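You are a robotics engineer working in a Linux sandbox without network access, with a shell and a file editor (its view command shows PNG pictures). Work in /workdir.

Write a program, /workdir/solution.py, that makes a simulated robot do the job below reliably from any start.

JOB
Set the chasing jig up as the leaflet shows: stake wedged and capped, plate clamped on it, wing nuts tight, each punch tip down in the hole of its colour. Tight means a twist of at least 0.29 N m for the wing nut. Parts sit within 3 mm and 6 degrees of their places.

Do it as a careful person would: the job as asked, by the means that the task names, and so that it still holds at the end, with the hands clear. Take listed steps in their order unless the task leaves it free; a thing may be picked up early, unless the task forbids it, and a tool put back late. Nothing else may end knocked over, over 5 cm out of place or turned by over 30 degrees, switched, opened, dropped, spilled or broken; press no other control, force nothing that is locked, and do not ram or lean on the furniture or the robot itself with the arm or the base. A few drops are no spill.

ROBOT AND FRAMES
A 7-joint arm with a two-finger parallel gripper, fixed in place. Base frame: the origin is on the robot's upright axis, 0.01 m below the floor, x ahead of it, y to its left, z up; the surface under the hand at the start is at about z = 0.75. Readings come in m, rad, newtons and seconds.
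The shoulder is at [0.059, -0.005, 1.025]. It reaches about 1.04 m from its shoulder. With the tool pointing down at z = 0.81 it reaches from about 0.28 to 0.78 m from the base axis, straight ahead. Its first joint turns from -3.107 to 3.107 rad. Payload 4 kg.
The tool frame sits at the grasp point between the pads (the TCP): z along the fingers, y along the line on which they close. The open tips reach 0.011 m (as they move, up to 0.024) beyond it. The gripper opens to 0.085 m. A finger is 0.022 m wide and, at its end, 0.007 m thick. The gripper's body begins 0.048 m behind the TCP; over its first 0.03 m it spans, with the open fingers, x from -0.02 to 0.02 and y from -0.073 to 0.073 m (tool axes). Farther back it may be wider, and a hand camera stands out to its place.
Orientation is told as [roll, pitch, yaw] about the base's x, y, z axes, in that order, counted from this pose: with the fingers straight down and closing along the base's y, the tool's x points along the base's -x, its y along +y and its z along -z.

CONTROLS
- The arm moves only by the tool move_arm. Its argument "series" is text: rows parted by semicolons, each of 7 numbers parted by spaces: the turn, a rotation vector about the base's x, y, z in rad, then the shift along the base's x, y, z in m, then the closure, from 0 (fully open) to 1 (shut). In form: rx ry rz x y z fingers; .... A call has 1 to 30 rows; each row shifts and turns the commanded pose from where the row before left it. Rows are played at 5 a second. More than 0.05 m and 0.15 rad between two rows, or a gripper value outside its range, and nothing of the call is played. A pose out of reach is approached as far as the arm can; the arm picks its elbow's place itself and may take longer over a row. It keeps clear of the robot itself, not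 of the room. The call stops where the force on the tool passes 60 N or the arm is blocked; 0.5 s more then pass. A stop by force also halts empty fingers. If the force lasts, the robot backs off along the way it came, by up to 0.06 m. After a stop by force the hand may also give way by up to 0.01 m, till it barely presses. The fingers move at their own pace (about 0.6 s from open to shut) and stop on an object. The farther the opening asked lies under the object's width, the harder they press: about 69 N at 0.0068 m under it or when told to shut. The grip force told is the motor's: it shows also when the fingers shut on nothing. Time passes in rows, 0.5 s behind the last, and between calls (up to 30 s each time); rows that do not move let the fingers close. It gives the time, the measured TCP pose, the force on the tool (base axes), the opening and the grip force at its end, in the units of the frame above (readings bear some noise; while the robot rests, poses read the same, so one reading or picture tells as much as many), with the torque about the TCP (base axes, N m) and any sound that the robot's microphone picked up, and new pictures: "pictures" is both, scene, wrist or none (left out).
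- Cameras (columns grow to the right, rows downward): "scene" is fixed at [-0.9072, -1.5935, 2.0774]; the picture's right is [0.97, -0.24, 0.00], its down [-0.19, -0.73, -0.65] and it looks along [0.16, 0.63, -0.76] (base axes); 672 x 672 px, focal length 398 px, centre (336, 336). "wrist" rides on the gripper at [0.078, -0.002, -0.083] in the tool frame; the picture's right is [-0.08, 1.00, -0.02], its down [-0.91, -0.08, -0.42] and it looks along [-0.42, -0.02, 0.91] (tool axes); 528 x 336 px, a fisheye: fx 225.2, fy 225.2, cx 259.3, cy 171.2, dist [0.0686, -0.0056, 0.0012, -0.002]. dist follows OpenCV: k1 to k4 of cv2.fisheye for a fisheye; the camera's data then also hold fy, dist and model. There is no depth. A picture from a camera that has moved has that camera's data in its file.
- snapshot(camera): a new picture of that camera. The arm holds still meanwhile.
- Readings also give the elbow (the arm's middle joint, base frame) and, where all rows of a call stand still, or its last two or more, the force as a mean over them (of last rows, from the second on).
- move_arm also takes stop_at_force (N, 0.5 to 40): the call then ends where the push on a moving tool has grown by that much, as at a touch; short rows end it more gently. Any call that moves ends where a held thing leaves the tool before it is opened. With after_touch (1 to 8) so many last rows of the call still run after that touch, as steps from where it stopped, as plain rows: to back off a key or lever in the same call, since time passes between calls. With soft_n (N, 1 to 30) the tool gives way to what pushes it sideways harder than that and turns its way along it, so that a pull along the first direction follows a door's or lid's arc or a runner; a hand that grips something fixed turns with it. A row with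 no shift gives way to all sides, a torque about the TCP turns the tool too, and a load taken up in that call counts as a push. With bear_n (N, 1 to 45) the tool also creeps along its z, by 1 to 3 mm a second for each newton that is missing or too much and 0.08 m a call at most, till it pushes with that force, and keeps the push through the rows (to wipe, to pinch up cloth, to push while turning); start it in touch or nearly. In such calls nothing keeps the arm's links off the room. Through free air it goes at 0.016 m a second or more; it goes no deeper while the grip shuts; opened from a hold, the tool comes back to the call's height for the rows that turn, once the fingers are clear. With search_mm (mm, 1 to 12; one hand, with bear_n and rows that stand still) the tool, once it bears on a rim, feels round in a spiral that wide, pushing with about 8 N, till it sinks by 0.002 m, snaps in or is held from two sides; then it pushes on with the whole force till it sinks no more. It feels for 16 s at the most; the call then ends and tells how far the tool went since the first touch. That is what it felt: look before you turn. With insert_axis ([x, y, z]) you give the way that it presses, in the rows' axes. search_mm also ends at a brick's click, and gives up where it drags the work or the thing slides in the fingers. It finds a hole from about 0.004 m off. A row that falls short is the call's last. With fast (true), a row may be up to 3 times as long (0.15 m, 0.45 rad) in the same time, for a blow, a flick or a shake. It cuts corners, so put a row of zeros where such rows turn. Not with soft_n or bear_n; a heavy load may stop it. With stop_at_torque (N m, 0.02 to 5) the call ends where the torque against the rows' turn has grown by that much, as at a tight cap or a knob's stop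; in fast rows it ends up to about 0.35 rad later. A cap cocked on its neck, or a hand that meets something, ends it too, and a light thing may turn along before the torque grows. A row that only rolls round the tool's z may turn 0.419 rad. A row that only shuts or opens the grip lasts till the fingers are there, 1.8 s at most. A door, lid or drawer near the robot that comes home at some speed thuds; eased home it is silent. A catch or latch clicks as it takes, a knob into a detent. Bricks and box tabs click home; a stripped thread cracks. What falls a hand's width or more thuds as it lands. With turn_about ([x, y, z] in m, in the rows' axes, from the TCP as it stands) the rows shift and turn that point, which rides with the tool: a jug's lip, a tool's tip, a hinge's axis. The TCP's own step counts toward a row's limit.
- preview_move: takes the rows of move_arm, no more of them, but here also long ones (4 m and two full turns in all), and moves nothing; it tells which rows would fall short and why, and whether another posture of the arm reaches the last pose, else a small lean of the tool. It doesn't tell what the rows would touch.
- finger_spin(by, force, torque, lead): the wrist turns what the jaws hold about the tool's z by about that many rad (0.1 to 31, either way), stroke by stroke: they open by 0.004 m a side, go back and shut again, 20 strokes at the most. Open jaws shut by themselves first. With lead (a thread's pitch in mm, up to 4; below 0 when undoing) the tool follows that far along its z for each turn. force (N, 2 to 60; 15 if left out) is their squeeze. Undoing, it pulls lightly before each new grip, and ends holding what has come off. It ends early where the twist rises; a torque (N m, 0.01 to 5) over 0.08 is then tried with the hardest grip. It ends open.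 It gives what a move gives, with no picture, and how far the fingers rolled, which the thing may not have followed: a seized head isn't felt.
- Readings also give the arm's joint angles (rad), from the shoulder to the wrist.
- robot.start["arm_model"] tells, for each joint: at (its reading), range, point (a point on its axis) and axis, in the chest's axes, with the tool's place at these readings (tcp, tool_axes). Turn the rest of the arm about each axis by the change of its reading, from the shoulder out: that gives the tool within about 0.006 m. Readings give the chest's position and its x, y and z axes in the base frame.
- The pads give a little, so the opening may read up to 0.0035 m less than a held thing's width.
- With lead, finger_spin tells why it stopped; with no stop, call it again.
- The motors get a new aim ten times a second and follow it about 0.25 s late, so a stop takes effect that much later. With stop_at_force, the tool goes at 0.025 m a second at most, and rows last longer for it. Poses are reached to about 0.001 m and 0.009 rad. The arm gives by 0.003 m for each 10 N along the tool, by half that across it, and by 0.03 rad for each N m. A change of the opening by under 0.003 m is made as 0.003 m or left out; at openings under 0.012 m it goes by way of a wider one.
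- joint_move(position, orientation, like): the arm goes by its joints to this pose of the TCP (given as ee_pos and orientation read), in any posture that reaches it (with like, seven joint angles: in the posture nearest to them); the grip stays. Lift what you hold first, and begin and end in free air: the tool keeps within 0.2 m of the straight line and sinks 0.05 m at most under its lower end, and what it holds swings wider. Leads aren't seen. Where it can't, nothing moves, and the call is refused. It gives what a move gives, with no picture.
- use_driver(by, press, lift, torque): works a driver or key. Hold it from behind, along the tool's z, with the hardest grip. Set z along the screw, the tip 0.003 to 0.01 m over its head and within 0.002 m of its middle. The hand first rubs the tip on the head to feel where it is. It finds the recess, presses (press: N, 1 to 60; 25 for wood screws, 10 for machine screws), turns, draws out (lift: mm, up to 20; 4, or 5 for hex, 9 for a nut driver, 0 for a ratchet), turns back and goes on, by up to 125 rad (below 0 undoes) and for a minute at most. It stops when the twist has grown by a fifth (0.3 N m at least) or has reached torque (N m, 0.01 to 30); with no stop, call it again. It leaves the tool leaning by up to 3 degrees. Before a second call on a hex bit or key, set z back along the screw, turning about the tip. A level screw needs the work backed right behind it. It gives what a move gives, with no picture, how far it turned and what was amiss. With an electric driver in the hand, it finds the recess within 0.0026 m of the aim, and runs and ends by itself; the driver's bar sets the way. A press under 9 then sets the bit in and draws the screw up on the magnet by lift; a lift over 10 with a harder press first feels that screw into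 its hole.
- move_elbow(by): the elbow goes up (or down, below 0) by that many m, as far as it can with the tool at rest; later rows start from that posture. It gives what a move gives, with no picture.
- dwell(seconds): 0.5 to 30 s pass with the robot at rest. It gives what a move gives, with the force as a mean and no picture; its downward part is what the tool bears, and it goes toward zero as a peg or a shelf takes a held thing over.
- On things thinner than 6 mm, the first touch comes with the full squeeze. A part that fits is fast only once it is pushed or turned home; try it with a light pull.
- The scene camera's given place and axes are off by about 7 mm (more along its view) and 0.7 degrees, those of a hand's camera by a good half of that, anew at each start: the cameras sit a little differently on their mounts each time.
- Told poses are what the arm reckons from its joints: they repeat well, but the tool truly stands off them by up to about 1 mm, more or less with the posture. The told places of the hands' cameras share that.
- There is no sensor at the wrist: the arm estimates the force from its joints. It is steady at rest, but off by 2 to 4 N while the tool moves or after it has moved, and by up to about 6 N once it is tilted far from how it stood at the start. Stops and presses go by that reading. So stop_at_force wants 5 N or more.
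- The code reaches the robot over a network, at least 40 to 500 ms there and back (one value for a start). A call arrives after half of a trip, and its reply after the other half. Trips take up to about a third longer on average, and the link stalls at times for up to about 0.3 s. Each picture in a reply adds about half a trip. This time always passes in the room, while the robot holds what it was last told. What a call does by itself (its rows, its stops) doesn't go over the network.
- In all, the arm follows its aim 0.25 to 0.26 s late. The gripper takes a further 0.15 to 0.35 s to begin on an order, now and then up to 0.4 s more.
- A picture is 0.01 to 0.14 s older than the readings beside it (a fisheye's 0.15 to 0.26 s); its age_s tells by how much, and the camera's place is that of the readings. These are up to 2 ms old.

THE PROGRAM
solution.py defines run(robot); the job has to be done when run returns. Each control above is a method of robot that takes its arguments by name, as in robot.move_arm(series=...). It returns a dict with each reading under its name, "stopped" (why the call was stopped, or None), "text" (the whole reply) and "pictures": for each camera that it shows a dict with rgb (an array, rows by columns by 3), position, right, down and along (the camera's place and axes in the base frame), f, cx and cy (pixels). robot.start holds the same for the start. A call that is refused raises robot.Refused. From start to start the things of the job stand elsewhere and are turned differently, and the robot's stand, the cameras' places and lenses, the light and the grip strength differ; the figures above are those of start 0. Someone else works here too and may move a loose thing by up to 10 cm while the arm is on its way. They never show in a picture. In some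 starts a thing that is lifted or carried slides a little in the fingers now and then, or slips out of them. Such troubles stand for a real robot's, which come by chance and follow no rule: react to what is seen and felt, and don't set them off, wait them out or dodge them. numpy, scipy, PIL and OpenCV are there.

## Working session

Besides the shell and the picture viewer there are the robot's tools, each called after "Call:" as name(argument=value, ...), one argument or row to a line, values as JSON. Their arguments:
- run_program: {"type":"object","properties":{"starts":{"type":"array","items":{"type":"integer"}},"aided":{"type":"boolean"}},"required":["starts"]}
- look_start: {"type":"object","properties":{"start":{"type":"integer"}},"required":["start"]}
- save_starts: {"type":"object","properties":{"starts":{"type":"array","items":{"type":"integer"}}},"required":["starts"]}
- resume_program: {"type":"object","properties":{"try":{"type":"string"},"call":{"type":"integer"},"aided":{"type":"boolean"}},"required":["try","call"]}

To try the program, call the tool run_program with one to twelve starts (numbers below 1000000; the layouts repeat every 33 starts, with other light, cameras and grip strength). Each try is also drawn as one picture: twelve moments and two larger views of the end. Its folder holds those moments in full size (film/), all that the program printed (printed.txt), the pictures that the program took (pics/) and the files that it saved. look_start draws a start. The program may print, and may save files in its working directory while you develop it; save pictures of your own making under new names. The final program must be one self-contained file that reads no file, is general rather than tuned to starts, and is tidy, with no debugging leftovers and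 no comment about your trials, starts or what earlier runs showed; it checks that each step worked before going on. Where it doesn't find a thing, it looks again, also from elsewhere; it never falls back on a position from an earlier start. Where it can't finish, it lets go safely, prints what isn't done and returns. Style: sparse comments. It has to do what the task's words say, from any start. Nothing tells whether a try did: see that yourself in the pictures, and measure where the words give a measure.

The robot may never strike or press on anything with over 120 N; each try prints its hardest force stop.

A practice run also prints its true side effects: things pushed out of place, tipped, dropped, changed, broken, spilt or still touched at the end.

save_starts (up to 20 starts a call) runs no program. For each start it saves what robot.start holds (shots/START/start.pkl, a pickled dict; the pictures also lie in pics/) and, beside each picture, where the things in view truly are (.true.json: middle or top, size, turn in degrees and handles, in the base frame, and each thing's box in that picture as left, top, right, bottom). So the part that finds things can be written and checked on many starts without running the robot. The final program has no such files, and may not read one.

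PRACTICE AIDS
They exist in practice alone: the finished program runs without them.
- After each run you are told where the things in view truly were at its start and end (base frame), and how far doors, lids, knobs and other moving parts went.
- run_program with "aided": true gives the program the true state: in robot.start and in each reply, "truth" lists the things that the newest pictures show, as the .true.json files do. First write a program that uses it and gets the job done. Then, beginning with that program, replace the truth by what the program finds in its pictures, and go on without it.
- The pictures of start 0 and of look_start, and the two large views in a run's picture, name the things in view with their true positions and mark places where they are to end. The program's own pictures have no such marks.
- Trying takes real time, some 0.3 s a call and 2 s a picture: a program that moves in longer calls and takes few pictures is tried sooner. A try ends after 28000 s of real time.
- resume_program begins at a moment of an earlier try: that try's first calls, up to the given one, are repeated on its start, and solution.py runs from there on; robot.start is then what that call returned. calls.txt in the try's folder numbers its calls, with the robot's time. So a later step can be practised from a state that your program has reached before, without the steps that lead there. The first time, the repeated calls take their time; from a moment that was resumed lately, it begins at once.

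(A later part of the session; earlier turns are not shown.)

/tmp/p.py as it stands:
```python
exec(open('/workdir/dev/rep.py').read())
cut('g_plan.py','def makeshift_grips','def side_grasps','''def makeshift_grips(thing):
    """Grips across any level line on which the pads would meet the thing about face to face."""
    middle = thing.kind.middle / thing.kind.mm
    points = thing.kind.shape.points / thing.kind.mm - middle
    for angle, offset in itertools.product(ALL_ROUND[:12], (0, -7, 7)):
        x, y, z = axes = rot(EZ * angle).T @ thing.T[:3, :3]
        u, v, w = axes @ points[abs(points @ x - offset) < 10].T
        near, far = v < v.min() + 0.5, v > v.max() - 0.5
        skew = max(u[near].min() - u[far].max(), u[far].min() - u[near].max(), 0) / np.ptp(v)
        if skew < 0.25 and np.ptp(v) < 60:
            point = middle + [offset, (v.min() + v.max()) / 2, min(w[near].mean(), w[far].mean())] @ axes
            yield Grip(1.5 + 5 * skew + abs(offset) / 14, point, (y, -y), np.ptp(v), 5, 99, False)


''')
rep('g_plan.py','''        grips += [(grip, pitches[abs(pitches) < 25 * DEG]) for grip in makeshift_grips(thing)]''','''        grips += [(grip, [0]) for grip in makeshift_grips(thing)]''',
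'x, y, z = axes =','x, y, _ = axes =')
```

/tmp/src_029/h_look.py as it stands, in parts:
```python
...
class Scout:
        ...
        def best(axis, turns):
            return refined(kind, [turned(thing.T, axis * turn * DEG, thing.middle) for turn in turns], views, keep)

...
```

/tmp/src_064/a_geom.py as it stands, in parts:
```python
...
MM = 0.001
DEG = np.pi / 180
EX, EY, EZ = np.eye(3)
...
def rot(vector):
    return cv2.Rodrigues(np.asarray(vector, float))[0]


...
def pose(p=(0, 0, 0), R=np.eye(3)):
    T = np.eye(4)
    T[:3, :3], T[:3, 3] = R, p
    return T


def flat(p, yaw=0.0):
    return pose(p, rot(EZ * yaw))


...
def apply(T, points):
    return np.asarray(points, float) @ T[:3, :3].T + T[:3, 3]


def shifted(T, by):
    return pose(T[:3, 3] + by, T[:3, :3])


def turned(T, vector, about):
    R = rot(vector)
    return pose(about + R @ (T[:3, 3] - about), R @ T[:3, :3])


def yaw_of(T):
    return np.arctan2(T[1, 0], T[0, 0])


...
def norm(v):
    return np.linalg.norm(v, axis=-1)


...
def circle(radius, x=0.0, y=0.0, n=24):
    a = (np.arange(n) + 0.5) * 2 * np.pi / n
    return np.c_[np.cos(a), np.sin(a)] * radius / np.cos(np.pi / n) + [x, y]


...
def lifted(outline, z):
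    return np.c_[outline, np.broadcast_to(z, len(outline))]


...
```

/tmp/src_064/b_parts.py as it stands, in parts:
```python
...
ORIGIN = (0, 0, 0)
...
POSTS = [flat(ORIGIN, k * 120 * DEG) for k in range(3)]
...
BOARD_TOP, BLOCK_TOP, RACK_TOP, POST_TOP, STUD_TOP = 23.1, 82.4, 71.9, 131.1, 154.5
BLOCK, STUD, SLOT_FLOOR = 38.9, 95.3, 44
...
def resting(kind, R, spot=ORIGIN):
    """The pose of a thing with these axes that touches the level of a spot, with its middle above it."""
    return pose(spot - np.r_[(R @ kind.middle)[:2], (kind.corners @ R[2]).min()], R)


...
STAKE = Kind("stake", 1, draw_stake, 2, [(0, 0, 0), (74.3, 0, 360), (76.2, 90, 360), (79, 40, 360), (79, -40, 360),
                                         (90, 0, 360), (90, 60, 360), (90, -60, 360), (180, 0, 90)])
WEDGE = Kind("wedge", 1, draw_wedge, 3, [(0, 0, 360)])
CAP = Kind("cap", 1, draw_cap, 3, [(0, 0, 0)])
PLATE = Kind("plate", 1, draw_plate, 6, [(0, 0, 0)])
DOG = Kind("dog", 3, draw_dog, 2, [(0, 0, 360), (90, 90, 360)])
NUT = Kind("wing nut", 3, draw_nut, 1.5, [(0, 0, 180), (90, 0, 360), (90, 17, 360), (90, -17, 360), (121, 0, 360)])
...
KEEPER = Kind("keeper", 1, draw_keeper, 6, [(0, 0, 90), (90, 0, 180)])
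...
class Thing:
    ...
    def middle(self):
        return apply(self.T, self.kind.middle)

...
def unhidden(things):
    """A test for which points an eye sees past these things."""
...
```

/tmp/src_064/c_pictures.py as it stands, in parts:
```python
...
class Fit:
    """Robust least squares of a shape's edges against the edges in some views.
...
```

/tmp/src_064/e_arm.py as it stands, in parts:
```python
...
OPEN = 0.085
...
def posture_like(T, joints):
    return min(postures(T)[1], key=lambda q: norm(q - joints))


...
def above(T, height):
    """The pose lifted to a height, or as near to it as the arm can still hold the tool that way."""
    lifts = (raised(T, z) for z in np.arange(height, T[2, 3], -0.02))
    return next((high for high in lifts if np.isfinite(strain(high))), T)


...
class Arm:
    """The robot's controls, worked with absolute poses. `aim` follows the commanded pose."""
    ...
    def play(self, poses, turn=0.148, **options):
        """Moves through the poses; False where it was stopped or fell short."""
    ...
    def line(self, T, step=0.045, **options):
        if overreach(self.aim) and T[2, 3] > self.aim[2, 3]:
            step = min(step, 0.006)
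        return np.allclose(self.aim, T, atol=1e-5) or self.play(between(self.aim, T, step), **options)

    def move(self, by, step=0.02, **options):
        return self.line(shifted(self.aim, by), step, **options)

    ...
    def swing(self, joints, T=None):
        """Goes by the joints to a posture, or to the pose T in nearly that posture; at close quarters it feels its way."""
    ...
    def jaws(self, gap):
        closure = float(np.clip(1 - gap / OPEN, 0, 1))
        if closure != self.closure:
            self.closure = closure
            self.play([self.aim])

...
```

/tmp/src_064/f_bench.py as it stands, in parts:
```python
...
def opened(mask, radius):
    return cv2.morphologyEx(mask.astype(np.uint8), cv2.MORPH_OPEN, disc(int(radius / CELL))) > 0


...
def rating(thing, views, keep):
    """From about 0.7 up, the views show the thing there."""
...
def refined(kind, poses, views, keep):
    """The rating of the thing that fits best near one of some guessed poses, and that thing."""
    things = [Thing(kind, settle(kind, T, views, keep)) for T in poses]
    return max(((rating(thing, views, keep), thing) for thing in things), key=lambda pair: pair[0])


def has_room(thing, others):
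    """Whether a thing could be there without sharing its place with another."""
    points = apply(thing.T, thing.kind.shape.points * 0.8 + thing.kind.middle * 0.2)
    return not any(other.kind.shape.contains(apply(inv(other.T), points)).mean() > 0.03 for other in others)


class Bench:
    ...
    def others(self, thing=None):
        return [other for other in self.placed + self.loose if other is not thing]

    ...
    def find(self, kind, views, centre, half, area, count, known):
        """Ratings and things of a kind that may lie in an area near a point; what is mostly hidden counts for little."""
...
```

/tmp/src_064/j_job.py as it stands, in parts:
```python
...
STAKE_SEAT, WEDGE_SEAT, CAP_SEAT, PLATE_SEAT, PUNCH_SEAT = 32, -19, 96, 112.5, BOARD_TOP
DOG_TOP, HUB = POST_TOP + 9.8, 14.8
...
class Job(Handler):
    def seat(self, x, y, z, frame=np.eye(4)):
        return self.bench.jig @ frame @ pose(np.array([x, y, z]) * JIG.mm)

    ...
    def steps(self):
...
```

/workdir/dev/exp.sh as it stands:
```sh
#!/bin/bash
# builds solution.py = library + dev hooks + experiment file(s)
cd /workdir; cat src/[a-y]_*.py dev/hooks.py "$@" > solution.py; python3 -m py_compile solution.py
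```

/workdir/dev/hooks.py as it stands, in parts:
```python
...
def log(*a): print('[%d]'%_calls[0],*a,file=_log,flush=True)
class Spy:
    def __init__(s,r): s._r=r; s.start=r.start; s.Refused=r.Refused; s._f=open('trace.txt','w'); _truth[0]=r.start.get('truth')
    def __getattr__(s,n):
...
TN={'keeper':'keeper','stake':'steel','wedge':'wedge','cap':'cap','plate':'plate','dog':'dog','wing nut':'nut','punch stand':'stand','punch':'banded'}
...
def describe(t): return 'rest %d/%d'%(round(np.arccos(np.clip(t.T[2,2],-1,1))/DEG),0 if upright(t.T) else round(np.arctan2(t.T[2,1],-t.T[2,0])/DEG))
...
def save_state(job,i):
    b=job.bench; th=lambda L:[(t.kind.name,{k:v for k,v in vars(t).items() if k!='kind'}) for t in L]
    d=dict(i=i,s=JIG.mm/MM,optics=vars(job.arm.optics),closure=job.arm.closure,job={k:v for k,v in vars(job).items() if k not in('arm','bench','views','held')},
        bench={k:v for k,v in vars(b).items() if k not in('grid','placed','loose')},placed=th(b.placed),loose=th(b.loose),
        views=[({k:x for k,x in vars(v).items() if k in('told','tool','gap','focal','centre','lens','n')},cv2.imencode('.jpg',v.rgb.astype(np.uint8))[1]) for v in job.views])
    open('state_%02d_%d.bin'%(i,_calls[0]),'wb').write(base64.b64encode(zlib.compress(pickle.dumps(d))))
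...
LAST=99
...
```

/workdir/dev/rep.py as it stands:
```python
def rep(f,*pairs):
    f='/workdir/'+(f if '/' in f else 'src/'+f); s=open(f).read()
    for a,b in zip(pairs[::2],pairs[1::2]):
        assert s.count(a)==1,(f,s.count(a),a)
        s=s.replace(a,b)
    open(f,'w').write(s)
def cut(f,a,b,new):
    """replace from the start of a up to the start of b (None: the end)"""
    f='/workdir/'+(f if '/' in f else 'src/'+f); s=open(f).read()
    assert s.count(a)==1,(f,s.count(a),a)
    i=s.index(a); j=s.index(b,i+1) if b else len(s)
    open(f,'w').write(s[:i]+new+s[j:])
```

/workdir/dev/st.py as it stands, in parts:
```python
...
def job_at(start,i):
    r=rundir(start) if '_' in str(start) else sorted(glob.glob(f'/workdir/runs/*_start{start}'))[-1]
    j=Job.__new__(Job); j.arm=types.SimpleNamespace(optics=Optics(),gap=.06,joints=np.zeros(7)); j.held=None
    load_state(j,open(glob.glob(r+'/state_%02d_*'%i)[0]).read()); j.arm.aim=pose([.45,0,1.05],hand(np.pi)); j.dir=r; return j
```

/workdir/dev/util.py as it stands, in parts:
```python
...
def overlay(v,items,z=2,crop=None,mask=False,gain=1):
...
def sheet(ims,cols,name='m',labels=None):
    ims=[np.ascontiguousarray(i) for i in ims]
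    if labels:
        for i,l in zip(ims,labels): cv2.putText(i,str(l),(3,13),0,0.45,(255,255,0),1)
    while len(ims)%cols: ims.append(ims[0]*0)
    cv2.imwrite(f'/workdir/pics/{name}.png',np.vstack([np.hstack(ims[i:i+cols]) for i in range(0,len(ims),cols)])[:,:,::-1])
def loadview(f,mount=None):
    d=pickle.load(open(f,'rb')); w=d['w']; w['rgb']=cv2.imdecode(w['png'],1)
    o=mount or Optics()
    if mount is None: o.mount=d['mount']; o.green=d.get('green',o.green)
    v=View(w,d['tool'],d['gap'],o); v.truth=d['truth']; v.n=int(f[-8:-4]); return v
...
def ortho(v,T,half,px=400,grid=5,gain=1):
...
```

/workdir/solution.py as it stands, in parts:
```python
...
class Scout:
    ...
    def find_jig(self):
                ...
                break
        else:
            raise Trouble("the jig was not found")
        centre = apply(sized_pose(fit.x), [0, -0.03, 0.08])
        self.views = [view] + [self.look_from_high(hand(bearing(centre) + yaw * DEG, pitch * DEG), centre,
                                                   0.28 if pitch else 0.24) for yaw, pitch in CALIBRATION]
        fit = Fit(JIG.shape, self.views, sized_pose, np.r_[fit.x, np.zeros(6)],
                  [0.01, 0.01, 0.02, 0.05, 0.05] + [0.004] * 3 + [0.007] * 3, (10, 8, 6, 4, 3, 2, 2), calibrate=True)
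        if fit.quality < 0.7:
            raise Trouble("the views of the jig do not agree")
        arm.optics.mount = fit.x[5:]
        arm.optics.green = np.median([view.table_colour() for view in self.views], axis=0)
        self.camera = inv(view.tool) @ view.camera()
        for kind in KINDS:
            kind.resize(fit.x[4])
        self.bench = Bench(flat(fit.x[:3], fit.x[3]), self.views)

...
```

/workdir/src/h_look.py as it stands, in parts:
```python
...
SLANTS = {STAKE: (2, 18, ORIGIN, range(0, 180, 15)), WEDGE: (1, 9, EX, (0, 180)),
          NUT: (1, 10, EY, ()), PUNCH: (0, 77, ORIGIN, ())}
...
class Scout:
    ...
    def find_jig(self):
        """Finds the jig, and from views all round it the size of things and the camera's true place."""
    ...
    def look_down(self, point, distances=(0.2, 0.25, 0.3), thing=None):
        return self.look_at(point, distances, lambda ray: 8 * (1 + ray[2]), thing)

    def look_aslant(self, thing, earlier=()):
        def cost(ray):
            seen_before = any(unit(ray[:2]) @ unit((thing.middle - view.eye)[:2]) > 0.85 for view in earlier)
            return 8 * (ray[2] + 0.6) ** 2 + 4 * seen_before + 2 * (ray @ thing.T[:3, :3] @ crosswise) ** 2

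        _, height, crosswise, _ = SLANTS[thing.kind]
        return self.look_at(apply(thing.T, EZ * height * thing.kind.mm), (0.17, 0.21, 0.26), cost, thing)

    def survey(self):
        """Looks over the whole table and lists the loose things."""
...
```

```bash
cd /workdir && grep -h "gripped cap\|gripped dog" runs/065_start304[4-9]/log.txt | awk 'NR%4==1||NR%4==2' ; cat > dev/e13.py <<'EOF'
def run(robot):
    arm=Arm(robot); arm.closure=1-arm.gap/OPEN
    def say(tag):
        r=arm.reply; print(tag,round(r['time'],1),np.round(r['ee_pos'],3),round(arm.gap*1000,1),r['grip_force'],r['stopped'],r.get('sound'))
    say('start')
    arm.jaws(WIDTH-UNDER); say('shut')
    arm.play([arm.aim]); arm.move(EZ*0.015,0.008); say('lift')
    arm.line(above(arm.aim,0.748+0.18)); say('up')
    T=shifted(arm.aim,[-0.05,0.1,0])
    arm.swing(posture_like(T,arm.joints),T); say('across')
    arm.play([arm.aim]*10); say('wait')
EOF
echo "WIDTH,UNDER=0.042,0.012" > /tmp/p.py; dev/exp.sh dev/e13.py /tmp/p.py
```

```text
[120] gripped cap -0.2 31.7 lean 30
[167] gripped dog -0.1 58.3 lean 0
[114] gripped cap 0.0 34.2 lean 0
[163] gripped dog 0.3 58.0 lean 0
[139] gripped cap 0.1 30.0 lean 20
[186] gripped dog -0.1 61.6 lean 0
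[110] gripped cap -0.6 18.8 lean 0
[215] gripped dog 0.5 38.0 lean 10
[277] gripped dog -0.0 37.5 lean 0
[303] gripped dog -0.0 37.7 lean 0
[198] gripped dog 0.2 45.5 lean 0
[223] gripped dog 0.2 46.1 lean 0
[207] gripped dog 0.3 40.4 lean 0
[234] gripped dog 0.3 40.8 lean 0
```

Call:
resume_program(
  try="066_start3059",
  call=447,
  aided=true,
)

```text
start 3059: the program ran to its end; ended at 875 s after 6 calls; force stops 0; side effects: none; picture: runs/067_start3059/film.png
truly, at the start (base frame, m): round steel stake middle [0.221, 0.676, 0.788], turned 78.0 degrees; pale wedge middle [0.118, 0.653, 0.759], turned 49.0 degrees; leather cap middle [0.038, 0.604, 0.757], turned -17.0 degrees; fish scale plate middle [0.15, 0.47, 0.758], turned 110.0 degrees; clamp dog middle [0.667, 0.234, 0.753], turned -115.0 degrees; clamp dog middle [0.334, 0.126, 0.753], turned 9.0 degrees; clamp dog middle [0.594, 0.341, 0.753], turned 102.0 degrees; red banded punch middle [0.652, -0.005, 0.806], turned -51.0 degrees; yellow banded punch middle [0.579, 0.051, 0.806], turned 64.0 degrees; green banded punch middle [0.542, 0.08, 0.806], turned -105.0 degrees; blue banded punch middle [0.615, 0.023, 0.806], turned 137.0 degrees; wing nut middle [0.313, 0.195, 0.756], turned -14.0 degrees; wing nut middle [0.525, -0.025, 0.756], turned 169.0 degrees; wing nut middle [0.387, 0.062, 0.756], turned -172.0 degrees; punch stand middle [0.597, 0.037, 0.775], turned -38.0 degrees
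truly, at the end (base frame, m): round steel stake middle [0.392, 0.312, 0.823], turned 123.0 degrees; pale wedge middle [0.375, 0.301, 0.807], turned -57.0 degrees; leather cap middle [0.391, 0.311, 0.86], turned -59.0 degrees; fish scale plate middle [0.391, 0.313, 0.88], turned 56.0 degrees; clamp dog middle [0.398, 0.211, 0.895], turned -87.0 degrees; clamp dog middle [0.3, 0.357, 0.895], turned 153.0 degrees; red banded punch middle [0.652, -0.005, 0.806], turned -51.0 degrees; yellow banded punch middle [0.579, 0.051, 0.806], turned 64.0 degrees; blue banded punch middle [0.615, 0.023, 0.806], turned 137.0 degrees; wing nut middle [0.525, -0.025, 0.756], turned 169.0 degrees; wing nut middle [0.496, 0.011, 0.756], turned -160.0 degrees; punch stand middle [0.597, 0.037, 0.775], turned -38.0 degrees; chasing beater middle [0.852, 0.12, 0.767], turned -75.0 degrees
start 866.1 [ 0.575 -0.153  0.778] 57.5 0.0 None None
shut 867.4 [ 0.575 -0.153  0.779] 42.0 35.7 None None
lift 869.3 [ 0.575 -0.153  0.794] 42.0 36.3 None None
up 870.5 [ 0.575 -0.152  0.929] 42.0 35.8 None None
across 872.3 [ 0.526 -0.053  0.929] 29.5 0.1 the held thing left the tool; the commanded pose is now the measured one None
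wait 875.0 [ 0.526 -0.053  0.929] 29.5 0.0 None None
```

```bash
cd /workdir && cat > dev/again.py <<'EOF'

# resumes a try that saved no state: finds the jig anew, lists the parts of the steps before K as placed
def dev_begin(job,steps):
    arm=job.arm; arm.closure=0.5; arm.jaws(OPEN); arm.line(above(arm.aim,1.1))
    job.find_jig(); b=job.bench
    P=[(2,STAKE,job.seat(0,0,STAKE_SEAT)),(4,WEDGE,job.seat(WEDGE_SEAT,0,SLOT_FLOOR)),(5,CAP,job.seat(0,0,CAP_SEAT)),(7,PLATE,job.seat(0,0,PLATE_SEAT))]
    P+=[(8+i,DOG,job.seat(STUD,0,POST_TOP,p)) for i,p in enumerate(POSTS)]+[(12+2*i,NUT,job.seat(STUD,0,DOG_TOP,p)) for i,p in enumerate(POSTS)]
    b.placed+=[Thing(k,T) for i,k,T in P if i<K]
    job.survey()
    return steps[K:LAST]
EOF
cat > dev/e14.py <<'EOF'

_begin=dev_begin
def dev_begin(job,steps):
    s=_begin(job,steps); save_state(job,K)
    t=Thing(KIND,resting(KIND,rot(EZ*YAW*DEG),np.r_[AT,job.bench.z]))
    job.bench.loose=[x for x in job.bench.loose if x.kind is not KIND]+[t]
    for x,y in [(0,0),*circle(0.045,n=3)]: log('far',job.look_down(np.r_[FROM,job.bench.z]+[x,y,0],(0.27,0.32,0.38)).n)
    V=[job.look_down(t.middle,(0.24,0.28) if KIND is PLATE else (0.18,0.22,0.27),t)]
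    SLANTS.setdefault(KIND,(1,10,ORIGIN,()))
    for _ in range(3): V.append(job.look_aslant(t,V[1:]))
    log('close',[v.n for v in V]); log([x for x in _truth[0] if TN[KIND.name] in x['name']])
    return []
EOF
sed -n '84,100p' runs/066_start3066/calls.txt | tr '\n' ';'; echo; sed -n '158,180p' runs/066_start3067/calls.txt | tr '\n' ';'; echo;  sed -n '578,600p' runs/066_start3065/calls.txt | tr '\n' ';'
echo "K,KIND,AT,FROM,YAW=3,WEDGE,(-0.015,0.698),(-0.05,0.72),136" > /tmp/p.py; dev/exp.sh dev/again.py dev/e14.py /tmp/p.py
```

```text
84 211.0 s joint_move;85 211.9 s move_arm;86 215.9 s joint_move;87 216.8 s move_arm;88 218.8 s joint_move;89 219.6 s move_arm;90 229.5 s joint_move;91 230.4 s move_arm;92 232.4 s move_arm;93 236.9 s joint_move;94 237.8 s move_arm;95 238.6 s move_arm;96 241.3 s move_arm;97 243.1 s move_arm;98 245.4 s move_arm;99 248.0 s joint_move;100 250.3 s joint_move;
158 386.0 s joint_move;159 387.3 s move_arm;160 389.1 s move_arm;161 392.7 s move_arm;162 396.8 s joint_move;163 398.8 s move_arm;164 399.7 s move_arm;165 401.4 s move_arm;166 412.9 s joint_move;167 415.4 s move_arm;168 416.3 s move_arm;169 422.9 s move_arm;170 427.7 s joint_move;171 432.3 s joint_move;172 434.4 s move_arm;173 435.3 s move_arm;174 436.9 s move_arm;175 444.3 s joint_move;176 445.6 s move_arm;177 446.6 s move_arm;178 449.3 s joint_move;179 450.2 s move_arm;180 451.9 s move_arm;
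578 1185.4 s move_arm;579 1186.3 s move_arm;580 1187.5 s move_arm;581 1189.3 s move_arm;582 1190.6 s move_arm;583 1192.5 s move_arm;584 1194.7 s joint_move;585 1195.5 s move_arm;586 1198.6 s joint_move;587 1199.4 s move_arm;588 1201.2 s joint_move;589 1202.0 s move_arm;590 1204.0 s move_arm;591 1206.2 s joint_move;592 1207.2 s move_arm;593 1208.5 s move_arm;594 1211.1 s joint_move;595 1212.0 s move_arm;596 1215.7 s joint_move;597 1216.5 s move_arm;598 1221.4 s move_arm;599 1223.8 s joint_move;600 1226.1 s joint_move;
```

Call:
resume_program(
  try="066_start3066",
  call=96,
  aided=true,
)

```text
start 3066: the program crashed; ended at 241 s after 0 calls; force stops 0; side effects: cb wedge is still touched; picture: runs/068_start3066/film.png
truly, at the start (base frame, m): round steel stake middle [0.305, 0.654, 0.775], turned 67.0 degrees; pale wedge middle [-0.096, 0.755, 0.749], turned -19.0 degrees; leather cap middle [0.057, 0.773, 0.748], turned -29.0 degrees; fish scale plate middle [0.04, 0.593, 0.748], turned 51.0 degrees; clamp dog middle [0.532, 0.219, 0.744], turned -99.0 degrees; clamp dog middle [0.295, 0.204, 0.744], turned 46.0 degrees; clamp dog middle [0.399, 0.306, 0.744], turned 151.0 degrees; red banded punch middle [0.578, 0.344, 0.791], turned 32.0 degrees; yellow banded punch middle [0.646, 0.297, 0.791], turned 105.0 degrees; green banded punch middle [0.612, 0.321, 0.791], turned 103.0 degrees; blue banded punch middle [0.544, 0.367, 0.791], turned 43.0 degrees; wing nut middle [0.694, 0.183, 0.747], turned 58.0 degrees
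truly, at the end (base frame, m): round steel stake middle [0.246, 0.448, 0.806], turned 134.0 degrees; pale wedge middle [-0.009, 0.691, 0.747], turned -43.0 degrees; leather cap middle [0.057, 0.773, 0.748], turned -29.0 degrees; fish scale plate middle [0.04, 0.593, 0.748], turned 51.0 degrees; clamp dog middle [0.532, 0.219, 0.744], turned -99.0 degrees; clamp dog middle [0.295, 0.204, 0.744], turned 46.0 degrees; clamp dog middle [0.399, 0.306, 0.744], turned 151.0 degrees; stake keeper middle [0.171, 0.733, 0.758], turned 7.0 degrees
Traceback (most recent call last):
  File "solution.py", line 1975, in run
    job = Job(robot)
  File "solution.py", line 1273, in __init__
    self.camera = inv(self.arm.tool) @ self.arm.view().camera()
                                       ~~~~~~~~~~~~~^^
  File "solution.py", line 880, in view
    return View(self.reply["pictures"]["wrist"], self.tool, self.gap, self.optics)
                ~~~~~~~~~~~~~~~~~~~~~~^^^^^^^^^
KeyError: 'wrist'
```

Call:
resume_program(
  try="066_start3066",
  call=94,
  aided=true,
)

```text
start 3066: the program crashed; ended at 238 s after 0 calls; force stops 0; side effects: none; picture: runs/069_start3066/film.png
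truly, at the start (base frame, m): round steel stake middle [0.305, 0.654, 0.775], turned 67.0 degrees; pale wedge middle [-0.096, 0.755, 0.749], turned -19.0 degrees; leather cap middle [0.057, 0.773, 0.748], turned -29.0 degrees; fish scale plate middle [0.04, 0.593, 0.748], turned 51.0 degrees; clamp dog middle [0.532, 0.219, 0.744], turned -99.0 degrees; clamp dog middle [0.295, 0.204, 0.744], turned 46.0 degrees; clamp dog middle [0.399, 0.306, 0.744], turned 151.0 degrees; red banded punch middle [0.578, 0.344, 0.791], turned 32.0 degrees; yellow banded punch middle [0.646, 0.297, 0.791], turned 105.0 degrees; green banded punch middle [0.612, 0.321, 0.791], turned 103.0 degrees; blue banded punch middle [0.544, 0.367, 0.791], turned 43.0 degrees; wing nut middle [0.694, 0.183, 0.747], turned 58.0 degrees
truly, at the end (base frame, m): round steel stake middle [0.246, 0.448, 0.806], turned 134.0 degrees; pale wedge middle [-0.007, 0.69, 0.745], turned 47.0 degrees; leather cap middle [0.057, 0.773, 0.748], turned -29.0 degrees; fish scale plate middle [0.04, 0.593, 0.748], turned 51.0 degrees; clamp dog middle [0.532, 0.219, 0.744], turned -99.0 degrees; clamp dog middle [0.295, 0.204, 0.744], turned 46.0 degrees; clamp dog middle [0.399, 0.306, 0.744], turned 151.0 degrees; stake keeper middle [0.171, 0.733, 0.758], turned 7.0 degrees
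Traceback (most recent call last):
  File "solution.py", line 1975, in run
    job = Job(robot)
  File "solution.py", line 1273, in __init__
    self.camera = inv(self.arm.tool) @ self.arm.view().camera()
                                       ~~~~~~~~~~~~~^^
  File "solution.py", line 880, in view
    return View(self.reply["pictures"]["wrist"], self.tool, self.gap, self.optics)
                ~~~~~~~~~~~~~~~~~~~~~~^^^^^^^^^
KeyError: 'wrist'
```

```bash
cd /workdir && python3 - <<'EOF'
exec(open('dev/rep.py').read())
rep('dev/hooks.py',"s._r=r; s.start=r.start;","s._r=r; s.start=r.start if 'wrist' in r.start['pictures'] else dict(r.start,pictures=r.snapshot(camera='wrist')['pictures']);")
EOF
echo "K,KIND,AT,FROM,YAW=3,WEDGE,(-0.007,0.69),(-0.05,0.72),136" > /tmp/p.py; dev/exp.sh dev/again.py dev/e14.py /tmp/p.py
```

```text
(no output)
```

Call:
resume_program(
  try="066_start3066",
  call=85,
  aided=true,
)

```text
start 3066: the program crashed; ended at 214 s after 2 calls; force stops 0; side effects: none; picture: runs/070_start3066/film.png
truly, at the start (base frame, m): round steel stake middle [0.305, 0.654, 0.775], turned 67.0 degrees; pale wedge middle [-0.096, 0.755, 0.749], turned -19.0 degrees; leather cap middle [0.057, 0.773, 0.748], turned -29.0 degrees; fish scale plate middle [0.04, 0.593, 0.748], turned 51.0 degrees; clamp dog middle [0.532, 0.219, 0.744], turned -99.0 degrees; clamp dog middle [0.295, 0.204, 0.744], turned 46.0 degrees; clamp dog middle [0.399, 0.306, 0.744], turned 151.0 degrees; red banded punch middle [0.578, 0.344, 0.791], turned 32.0 degrees; yellow banded punch middle [0.646, 0.297, 0.791], turned 105.0 degrees; green banded punch middle [0.612, 0.321, 0.791], turned 103.0 degrees; blue banded punch middle [0.544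, 0.367, 0.791], turned 43.0 degrees; wing nut middle [0.694, 0.183, 0.747], turned 58.0 degrees
truly, at the end (base frame, m): round steel stake middle [0.246, 0.448, 0.806], turned 134.0 degrees; pale wedge middle [-0.007, 0.69, 0.745], turned 47.0 degrees; leather cap middle [0.057, 0.773, 0.748], turned -29.0 degrees; fish scale plate middle [0.04, 0.593, 0.748], turned 51.0 degrees; clamp dog middle [0.532, 0.219, 0.744], turned -99.0 degrees; clamp dog middle [0.295, 0.204, 0.744], turned 46.0 degrees; clamp dog middle [0.399, 0.306, 0.744], turned 151.0 degrees; stake keeper middle [0.171, 0.733, 0.758], turned 7.0 degrees
Traceback (most recent call last):
  File "solution.py", line 1977, in run
    steps = dev_begin(job, steps)  #D
  File "solution.py", line 2089, in dev_begin
    s=_begin(job,steps); save_state(job,K)
  File "solution.py", line 2080, in dev_begin
    job.find_jig(); b=job.bench
    ~~~~~~~~~~~~^^
  File "solution.py", line 1288, in find_jig
    arm, view = self.arm, self.arm.view()
                          ~~~~~~~~~~~~~^^
  File "solution.py", line 880, in view
    return View(self.reply["pictures"]["wrist"], self.tool, self.gap, self.optics)
                ~~~~~~~~~~~~~~~~~~~~~~^^^^^^^^^
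KeyError: 'wrist'
```

```bash
cd /workdir && sed -i 's/arm.line(above(arm.aim,1.1))/arm.line(above(arm.aim,1.1)); arm.look()/' dev/again.py && dev/exp.sh dev/again.py dev/e14.py /tmp/p.py
```

```text
(no output)
```

Call:
resume_program(
  try="066_start3066",
  call=85,
  aided=true,
)

```text
start 3066: the program ran to its end; ended at 404 s after 80 calls; force stops 0; side effects: none; picture: runs/071_start3066/film.png
truly, at the start (base frame, m): round steel stake middle [0.305, 0.654, 0.775], turned 67.0 degrees; pale wedge middle [-0.096, 0.755, 0.749], turned -19.0 degrees; leather cap middle [0.057, 0.773, 0.748], turned -29.0 degrees; fish scale plate middle [0.04, 0.593, 0.748], turned 51.0 degrees; clamp dog middle [0.532, 0.219, 0.744], turned -99.0 degrees; clamp dog middle [0.295, 0.204, 0.744], turned 46.0 degrees; clamp dog middle [0.399, 0.306, 0.744], turned 151.0 degrees; red banded punch middle [0.578, 0.344, 0.791], turned 32.0 degrees; yellow banded punch middle [0.646, 0.297, 0.791], turned 105.0 degrees; green banded punch middle [0.612, 0.321, 0.791], turned 103.0 degrees; blue banded punch middle [0.544, 0.367, 0.791], turned 43.0 degrees; wing nut middle [0.694, 0.183, 0.747], turned 58.0 degrees
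truly, at the end (base frame, m): round steel stake middle [0.246, 0.448, 0.806], turned 134.0 degrees; pale wedge middle [-0.007, 0.69, 0.745], turned 47.0 degrees; leather cap middle [0.057, 0.773, 0.748], turned -29.0 degrees; fish scale plate middle [0.04, 0.593, 0.748], turned 51.0 degrees; clamp dog middle [0.532, 0.219, 0.744], turned -99.0 degrees; clamp dog middle [0.295, 0.204, 0.744], turned 46.0 degrees; clamp dog middle [0.399, 0.306, 0.744], turned 151.0 degrees; red banded punch middle [0.578, 0.344, 0.791], turned 32.0 degrees; blue banded punch middle [0.544, 0.367, 0.791], turned 43.0 degrees; wing nut middle [0.533, 0.125, 0.747], turned 108.0 degrees; wing nut middle [0.463, 0.129, 0.747], turned -13.0 degrees; punch stand middle [0.595, 0.332, 0.764], turned -35.0 degrees; leaflet middle [0.526, 0.702, 0.881], turned -50.0 degrees
The chasing jig is set up.
```

```bash
cd /workdir && tail -4 runs/071_start3066/log.txt | cut -c1-600; echo "K,KIND,AT,FROM,YAW=6,PLATE,(0.205,0.534),(0.13,0.55),0" > /tmp/p.py; dev/exp.sh dev/again.py dev/e14.py /tmp/p.py; cat runs/066_start3065/pics/646_wrist.json
```

```text
[75] close [66, 68, 72, 75]
[75] [{'name': 'pale wedge', 'centre': [-0.007, 0.69, 0.745], 'size': [0.011, 0.116, 0.019], 'yaw': 47.0, 'tilt': 90, 'foot_top_z': [0.739, 0.751]}]
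[77] ===== end t 398.5
[80] END stake | err [ 0.4 -0.2 -0.1] yaw 0.8 tilt 0 
{"position": [0.1512, -0.4921, 0.8896], "right": [0.6386, 0.767, 0.062], "down": [0.6491, -0.5802, 0.4919], "along": [0.4133, -0.274, -0.8685], "f": 210.7, "cx": 278.7, "cy": 162.5, "fy": 210.7, "dist": [0.1058, -0.0033, -0.0024, -0.0016], "model": "fisheye", "age_s": 0.214}
```

Call:
resume_program(
  try="066_start3067",
  call=164,
  aided=true,
)

```text
start 3067: the program ran to its end; ended at 591 s after 77 calls; force stops 0; side effects: none; picture: runs/072_start3067/film.png
truly, at the start (base frame, m): round steel stake middle [0.55, 0.373, 0.779], turned -120.0 degrees; pale wedge middle [0.035, 0.694, 0.749], turned 139.0 degrees; leather cap middle [0.342, 0.809, 0.747], turned 156.0 degrees; fish scale plate middle [0.127, 0.534, 0.747], turned -29.0 degrees; clamp dog middle [0.401, 0.121, 0.743], turned -140.0 degrees; clamp dog middle [0.671, 0.304, 0.743], turned -56.0 degrees; clamp dog middle [0.63, -0.039, 0.743], turned -74.0 degrees; red banded punch middle [0.566, 0.2, 0.796], turned 18.0 degrees; yellow banded punch middle [0.584, 0.157, 0.796], turned -123.0 degrees; green banded punch middle [0.603, 0.113, 0.796], turned 116.0 degrees; blue banded punch middle [0.621, 0.07, 0.796], turned -149.0 degrees; wing nut middle [0.473, 0.103, 0.746], turned 3.0 degrees; wing nut middle [0.219, 0.289, 0.746], turned -142.0 degrees; wing nut middle [0.545, 0.444, 0.746], turned -51.0 degrees
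truly, at the end (base frame, m): pale wedge middle [0.328, 0.354, 0.798], turned -54.0 degrees; leather cap middle [0.343, 0.366, 0.852], turned 87.0 degrees; fish scale plate middle [0.205, 0.534, 0.77], turned -34.0 degrees; clamp dog middle [0.401, 0.121, 0.743], turned -140.0 degrees; clamp dog middle [0.671, 0.304, 0.743], turned -56.0 degrees; clamp dog middle [0.63, -0.039, 0.743], turned -74.0 degrees; red banded punch middle [0.566, 0.2, 0.796], turned 18.0 degrees; yellow banded punch middle [0.584, 0.157, 0.796], turned -123.0 degrees; green banded punch middle [0.603, 0.113, 0.796], turned 116.0 degrees; blue banded punch middle [0.621, 0.07, 0.796], turned -149.0 degrees; wing nut middle [0.473, 0.103, 0.746], turned 3.0 degrees; wing nut middle [0.219, 0.289, 0.746], turned -142.0 degrees; wing nut middle [0.545, 0.444, 0.746], turned -51.0 degrees; punch stand middle [0.594, 0.135, 0.765], turned -67.0 degrees; stake keeper middle [0.287, 0.592, 0.759], turned -64.0 degrees; leaflet middle [0.615, 0.611, 0.864], turned -47.0 degrees
The chasing jig is set up.
```

```bash
cd /workdir && grep -A1 close runs/072_start3067/log.txt | cut -c1-400; echo "K,KIND,AT,FROM,YAW=15,NUT,(0.218,-0.538),(0.15,-0.58),0" > /tmp/p.py; dev/exp.sh dev/again.py dev/e14.py /tmp/p.py; cat dev/st.py; cat dev/mock.py | head -40; cat dev/monte2.py
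```

```text
[74] close [61, 65, 69, 74]
[74] [{'name': 'fish scale plate', 'centre': [0.205, 0.534, 0.77], 'size': [0.176, 0.171, 0.02], 'yaw': -34.0, 'tilt': 21, 'foot_top_z': [0.718, 0.822]}]
exec(open('/workdir/dev/util.py').read())
import os,types
os.chdir('/tmp'); exec(open('/workdir/dev/hooks.py').read()); os.chdir('/workdir')
def log(*a): print(*a)
def job_at(start,i):
    r=rundir(start) if '_' in str(start) else sorted(glob.glob(f'/workdir/runs/*_start{start}'))[-1]
    j=Job.__new__(Job); j.arm=types.SimpleNamespace(optics=Optics(),gap=.06,joints=np.zeros(7)); j.held=None
    load_state(j,open(glob.glob(r+'/state_%02d_*'%i)[0]).read()); j.arm.aim=pose([.45,0,1.05],hand(np.pi)); j.dir=r; return j
# kinematic mock: replays stored pictures only for crash tests of the planners
exec(open('/workdir/dev/util.py').read())
def bench_of(n):
    d=pickle.load(open(f'/workdir/dev/bench_{n}.pkl','rb'))
    for k in KINDS: k.resize(d['s'])
    B=Bench.__new__(Bench); B.jig=d['J']; B.z=B.jig[2,3]; B.grid=level_grid(B.jig[:3,3],0.85,CELL); B.placed=[Thing(JIG,B.jig)]; B.clutter=np.float32(B.z+d['clutter']); B.table=d['table']; B.walls=d['clutter']>.3
    B.loose=[Thing([k for k in KINDS if k.name==n][0],T) for n,T in d['loose']]
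    return B,d['cam']
exec(open('/workdir/dev/st.py').read())
out=[]
def log(*a): out.append(a)
rng=np.random.default_rng(1); kind={k.name:k for k in KINDS}[sys.argv[1]]; N=int(sys.argv[2]); tot=bad=worst=0; hist=collections.Counter()
for r in sorted(sum((glob.glob('/workdir/runs/%03d_start*'%int(n)) for n in sys.argv[3:]),[])):
    name=r.split('/')[-1].replace('start',''); j=job_at(name,2); b=j.bench; j.shunned=[]
    goals,way={STAKE:(spun(j.seat(0,0,STAKE_SEAT),(0,np.pi)),-EZ),WEDGE:([j.seat(-34,0,45)],b.jig[:3,0]),CAP:(spun(j.seat(0,0,CAP_SEAT),ALL_ROUND),-EZ),PLATE:(spun(j.seat(0,0,PLATE_SEAT),ALL_ROUND),-EZ),DOG:([j.seat(STUD,0,POST_TOP,POSTS[0])],-EZ),NUT:(spun(j.seat(STUD,0,STUD_TOP-3,POSTS[0]),ALL_ROUND),-EZ)}[kind]
    order=[STAKE,WEDGE,CAP,PLATE,DOG,NUT]; b.loose=[t for t in b.loose if t.kind not in order[:order.index(kind)]]
    L=[t for t in b.loose if t.kind is kind]; n=0
    while n<N:
        th=L[rng.integers(len(L))]; T0=th.T; spot=np.r_[th.middle[:2],b.z]+heading(rng.uniform(0,7))*rng.uniform(.06,.12)
        rest=kind.rests[rng.integers(len(kind.rests))][0]
        th.T=flat(spot,rng.uniform(0,7))@rest; ter=j.terrain(th); P=apply(th.T,kind.hull); P[:,2]+=0.001
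        if ter.depth(P,0)<0 and b.at(b.table,P).all():
            n+=1; tot+=1; out.clear(); d0=(name,describe(th),apply(inv(b.jig),th.middle).round(2),'r %.2f'%norm(th.middle[:2])); th.moves=0; t0=time.time()
            for k in range(5):
                m=j.plan(th,goals,way)
                if not m or m[2]: break
                T=m[1]; mid=apply(T,kind.middle); th.moves+=1
                if out[-1][1]=='righted': th.T=resting(kind,rot(EZ*yaw_of(T)),np.r_[mid[:2],b.z])
                else: th.T=T
            drag=False
            if not m:
                j.arm.jaws=lambda g:1/0
                try: j.drag(th)
                except ZeroDivisionError: drag=True
                except Trouble: pass
            hist[k if m else -1-(not drag)]+=1; worst=max(worst,time.time()-t0)
            if not (m or drag) or k>2: print(*d0,'FAIL' if not m else '',k,[o[1:] for o in out],flush=True)
        th.T=T0
print(kind.name,sorted(hist.items()),round(worst,1))
```

Call:
resume_program(
  try="066_start3065",
  call=585,
  aided=true,
)

```text
start 3065: the program crashed; ended at 1247 s after 21 calls; force stops 0; side effects: none; picture: runs/073_start3065/film.png
truly, at the start (base frame, m): round steel stake middle [0.808, -0.227, 0.778], turned 117.0 degrees; pale wedge middle [0.83, -0.002, 0.749], turned 116.0 degrees; leather cap middle [0.851, -0.119, 0.748], turned -147.0 degrees; fish scale plate middle [0.605, -0.005, 0.748], turned -51.0 degrees; clamp dog middle [0.345, -0.179, 0.744], turned -38.0 degrees; clamp dog middle [0.259, -0.5, 0.744], turned 135.0 degrees; clamp dog middle [0.289, -0.402, 0.744], turned 155.0 degrees; red banded punch middle [0.311, -0.595, 0.794], turned 150.0 degrees; yellow banded punch middle [0.438, -0.552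, 0.794], turned -64.0 degrees; green banded punch middle [0.396, -0.567, 0.794], turned -137.0 degrees; blue banded punch middle [0.353, -0.581, 0.794], turned 8.0 degrees; wing nut middle [0.185, -0.612, 0.747], turned -173.0 degrees; wing nut middle [0.172, -0.409, 0.747], turned -180.0 degrees; wing nut middle [0.36, -0.49, 0.747], turned 87.0 degrees; punch stand middle [0.374, -0.574, 0.765], turned -161.0 degrees
truly, at the end (base frame, m): 
Traceback (most recent call last):
  File "solution.py", line 1977, in run
    steps = dev_begin(job, steps)  #D
  File "solution.py", line 2089, in dev_begin
    s=_begin(job,steps); save_state(job,K)
  File "solution.py", line 2080, in dev_begin
    job.find_jig(); b=job.bench
    ~~~~~~~~~~~~^^
  File "solution.py", line 1309, in find_jig
    raise Trouble("the views of the jig do not agree")
<run_path>.Trouble: the views of the jig do not agree
```

```bash
cd /workdir && sed -i 's/if fit.quality < 0.7:/if fit.quality < 0.5:/' solution.py
```

```text
(no output)
```

Call:
resume_program(
  try="066_start3065",
  call=585,
  aided=true,
)

```text
start 3065: the program ran to its end; ended at 1341 s after 58 calls; force stops 0; side effects: none; picture: runs/074_start3065/film.png
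truly, at the start (base frame, m): round steel stake middle [0.808, -0.227, 0.778], turned 117.0 degrees; pale wedge middle [0.83, -0.002, 0.749], turned 116.0 degrees; leather cap middle [0.851, -0.119, 0.748], turned -147.0 degrees; fish scale plate middle [0.605, -0.005, 0.748], turned -51.0 degrees; clamp dog middle [0.345, -0.179, 0.744], turned -38.0 degrees; clamp dog middle [0.259, -0.5, 0.744], turned 135.0 degrees; clamp dog middle [0.289, -0.402, 0.744], turned 155.0 degrees; red banded punch middle [0.311, -0.595, 0.794], turned 150.0 degrees; yellow banded punch middle [0.438, -0.552, 0.794], turned -64.0 degrees; green banded punch middle [0.396, -0.567, 0.794], turned -137.0 degrees; blue banded punch middle [0.353, -0.581, 0.794], turned 8.0 degrees; wing nut middle [0.185, -0.612, 0.747], turned -173.0 degrees; wing nut middle [0.172, -0.409, 0.747], turned -180.0 degrees; wing nut middle [0.36, -0.49, 0.747], turned 87.0 degrees; punch stand middle [0.374, -0.574, 0.765], turned -161.0 degrees
truly, at the end (base frame, m): 
The chasing jig is set up.
```

```bash
cd /workdir && grep -E -A1 "close|far|stock" runs/074_start3065/log.txt | cut -c1-300; grep far runs/07[12]_*/log.txt; cat > /tmp/a.py <<'EOF'
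exec(open('/workdir/dev/st.py').read())
j=job_at('71_3066',3); V=[loadview(j.dir+'/v%04d.pkl'%n) for n in (66,68,72,75)]; b=j.bench; keep=unhidden([t for t in b.others() if t.kind is not WEDGE]); I=[]
for spin in (90,-90):
  for yaw in (47,227):
    R=rot(EZ*(yaw-90)*DEG)@rot(EY*np.pi/2)@rot(EZ*spin*DEG); T=resting(WEDGE,R,np.r_[-0.007,0.69,b.z])
    for vs in (V[:1],V[:2],V):
        s,t=refined(WEDGE,[T],vs,keep); print(spin,yaw,len(vs),round(s,3),t.middle,round(Fit(WEDGE.shape,vs,lambda x:shifted(t.T,x),np.zeros(3),[1e-6]*3,(2,),keep).quality,3))
    if s>1: best=t
F=flat(np.r_[best.middle[:2],b.z+11.6*WEDGE.mm],yaw_of(best.T))
I=[ortho(V[0],F@pose([x,0,0]),22,440,0) for x in (-0.05,0.05)]+[overlay(v,[],2.5,(best.middle,88)) for v in V]
sheet(I,3); print(WEDGE.mm)
EOF
python3 /tmp/a.py
```

```text
[37] stock [('keeper', np.float64(1.19)), ('punch stand', np.float64(1.16)), ('punch', np.int64(0)), ('punch', np.int64(3)), ('punch', np.int64(2)), ('punch', np.int64(1)), ('wing nut', np.float64(0.6))]
[40] far 40
[42] far 42
[44] far 44
[46] far 46
[54] close [48, 50, 52, 54]
[54] [{'name': 'wing nut', 'centre': [0.494, -0.167, 0.897], 'size': [0.041, 0.016, 0.021], 'yaw': -62.0, 'tilt': 0, 'foot_top_z': [0.886, 0.907]}, {'name': 'wing nut', 'centre': [0.529, -0.336, 0.897], 'size': [0.041, 0.016, 0.021], 'yaw': -83.0, 'tilt': 0, 'foot_top_z': [0.886, 0.907]}]
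runs/071_start3066/log.txt:[58] far 58
runs/071_start3066/log.txt:[60] far 60
runs/071_start3066/log.txt:[62] far 62
runs/071_start3066/log.txt:[64] far 64
runs/072_start3067/log.txt:[53] far 53
runs/072_start3067/log.txt:[55] far 55
runs/072_start3067/log.txt:[57] far 57
runs/072_start3067/log.txt:[59] far 59
90 47 1 1.245 [-0.0072  0.6895  0.7457] 1.0
90 47 2 1.28 [-0.0075  0.6895  0.7457] 0.763
90 47 4 1.298 [-0.007   0.6894  0.7457] 0.6
90 227 1 0.678 [-0.0088  0.6909  0.7457] 0.351
90 227 2 0.679 [-0.0093  0.691   0.7457] 0.277
90 227 4 0.716 [-0.009   0.6911  0.7457] 0.282
-90 47 1 0.784 [-0.0074  0.6896  0.7457] 0.546
-90 47 2 0.794 [-0.0076  0.6895  0.7457] 0.502
-90 47 4 0.855 [-0.0075  0.6896  0.7456] 0.483
-90 227 1 1.241 [-0.0105  0.6925  0.7457] 0.979
-90 227 2 1.281 [-0.0107  0.6924  0.7457] 0.773
-90 227 4 1.232 [-0.0102  0.6921  0.7457] 0.53
0.0009585068359026208
```

View /workdir/pics/m.png

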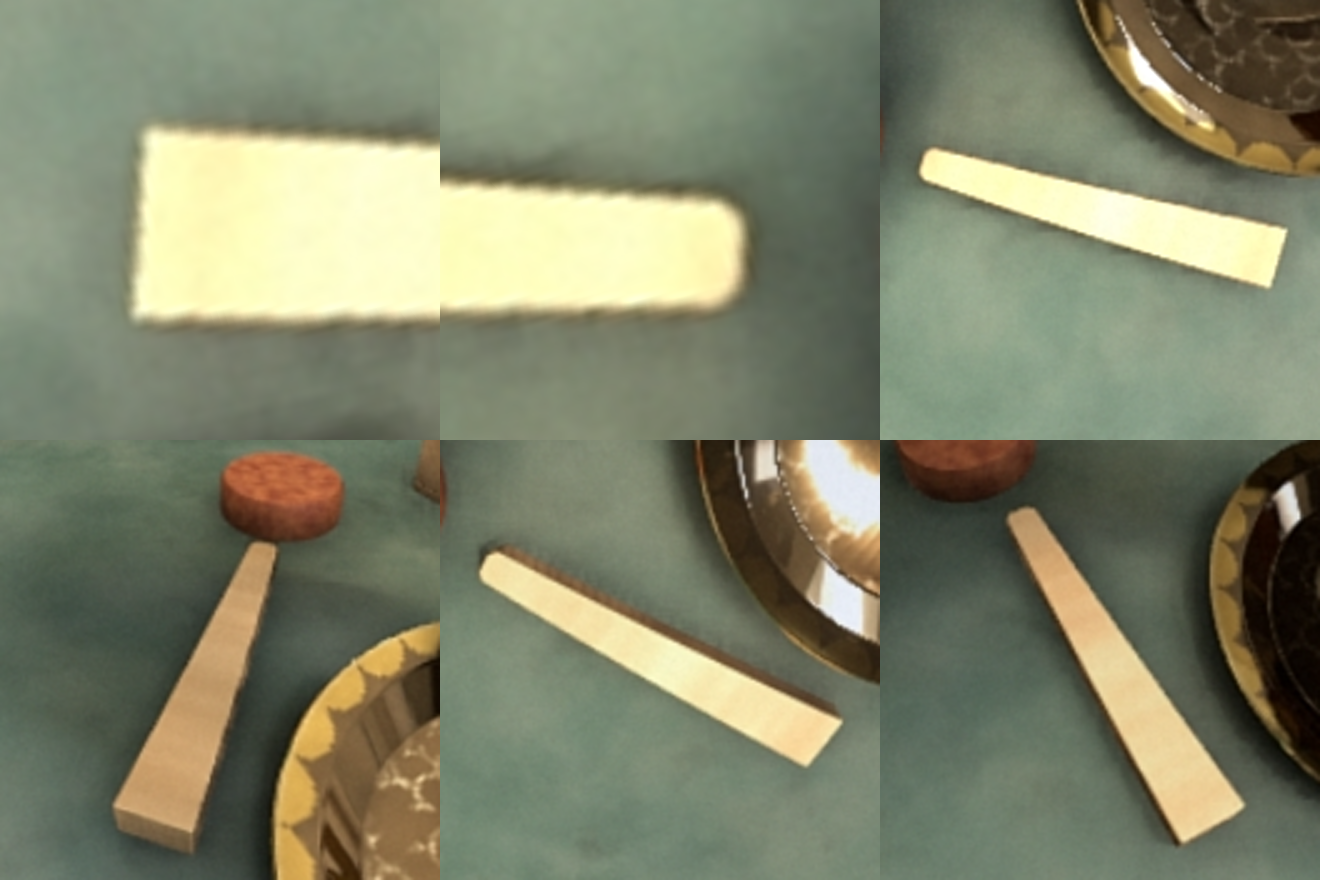

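```bash
cd /workdir && cat > /tmp/a.py <<'EOF'
exec(open('/workdir/dev/st.py').read())
j=job_at('72_3067',6); b=j.bench; print([(t.kind.name,t.middle) for t in b.loose if t.kind in (KEEPER,PLATE)])
F=[loadview(j.dir+'/v%04d.pkl'%n) for n in (53,55,57,59)]; V=[loadview(j.dir+'/v%04d.pkl'%n) for n in (61,65,69,74)]
b.loose=[t for t in b.loose if t.kind not in (PLATE,KEEPER)]+[Thing(KEEPER,flat([0.287,0.592,b.z],-64*DEG))]
known=b.others(); keep=unhidden(known); centre=np.r_[0.13,0.55,b.z]
relief,near=np.maximum(b.relief(known),b.z),norm(b.grid[...,:2]-centre[:2])<0.16; found=[]
for z in np.unique(relief[near]):
    if (opened(relief==z,0.014)&near).any(): found+=list(b.find(PLATE,F,np.r_[centre[:2],z],0.16,(relief==z)&near,3,known))
def props(thing,views):
    kind=thing.kind; spot=np.r_[thing.middle[:2],thing.floor]
    for tilt in [ORIGIN,*lifted(circle(0.15,n=4),0),*lifted(circle(0.4,n=6),0)]:
        start=resting(kind,rot(tilt)@thing.T[:3,:3],spot); m=apply(start,kind.middle)
        t=Thing(kind,Fit(kind.shape,views,lambda x:shifted(turned(start,x[3:],m),x[:3]),np.zeros(6),[0.01]*3+[0.2]*3,(14,10,7,5,3,2),keep).T)
        yield rating(t,views,keep),t
for s,t in sorted(found,key=lambda p:-p[0]):
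    t0=time.time(); P=list(props(t,F)); s2,t2=max(P,key=lambda p:p[0])
    print(round(s,2),t.middle,np.round([p[0] for p in P],2),t2.middle,describe(t2),has_room(t2,known),round((t2.floor-b.z)/MM),round(time.time()-t0,1))
    if s2>.9: best=t2
P=list(props(best,V[:3])); s2,t2=max(P,key=lambda p:p[0]); print(np.round([p[0] for p in P],2),t2.middle,describe(t2),has_room(t2,known))
sheet([overlay(v,[(PLATE.shape,t2.T,1)],.7) for v in F+V],4)
EOF
python3 /tmp/a.py
```

```text
[('keeper', array([0.2854, 0.5919, 0.7578]))]
0.78 [0.2061 0.5407 0.7468] [0.91 0.89 0.75 0.81 1.04 0.68 0.56 0.62 0.75 1.04 1.03] [0.2046 0.5361 0.7699] rest 20/0 True 4 0.7
[1.05 1.04 0.67 0.85 0.67 0.3  0.56 0.38 0.28 0.23 0.21] [0.2041 0.5361 0.7695] rest 21/0 True
```

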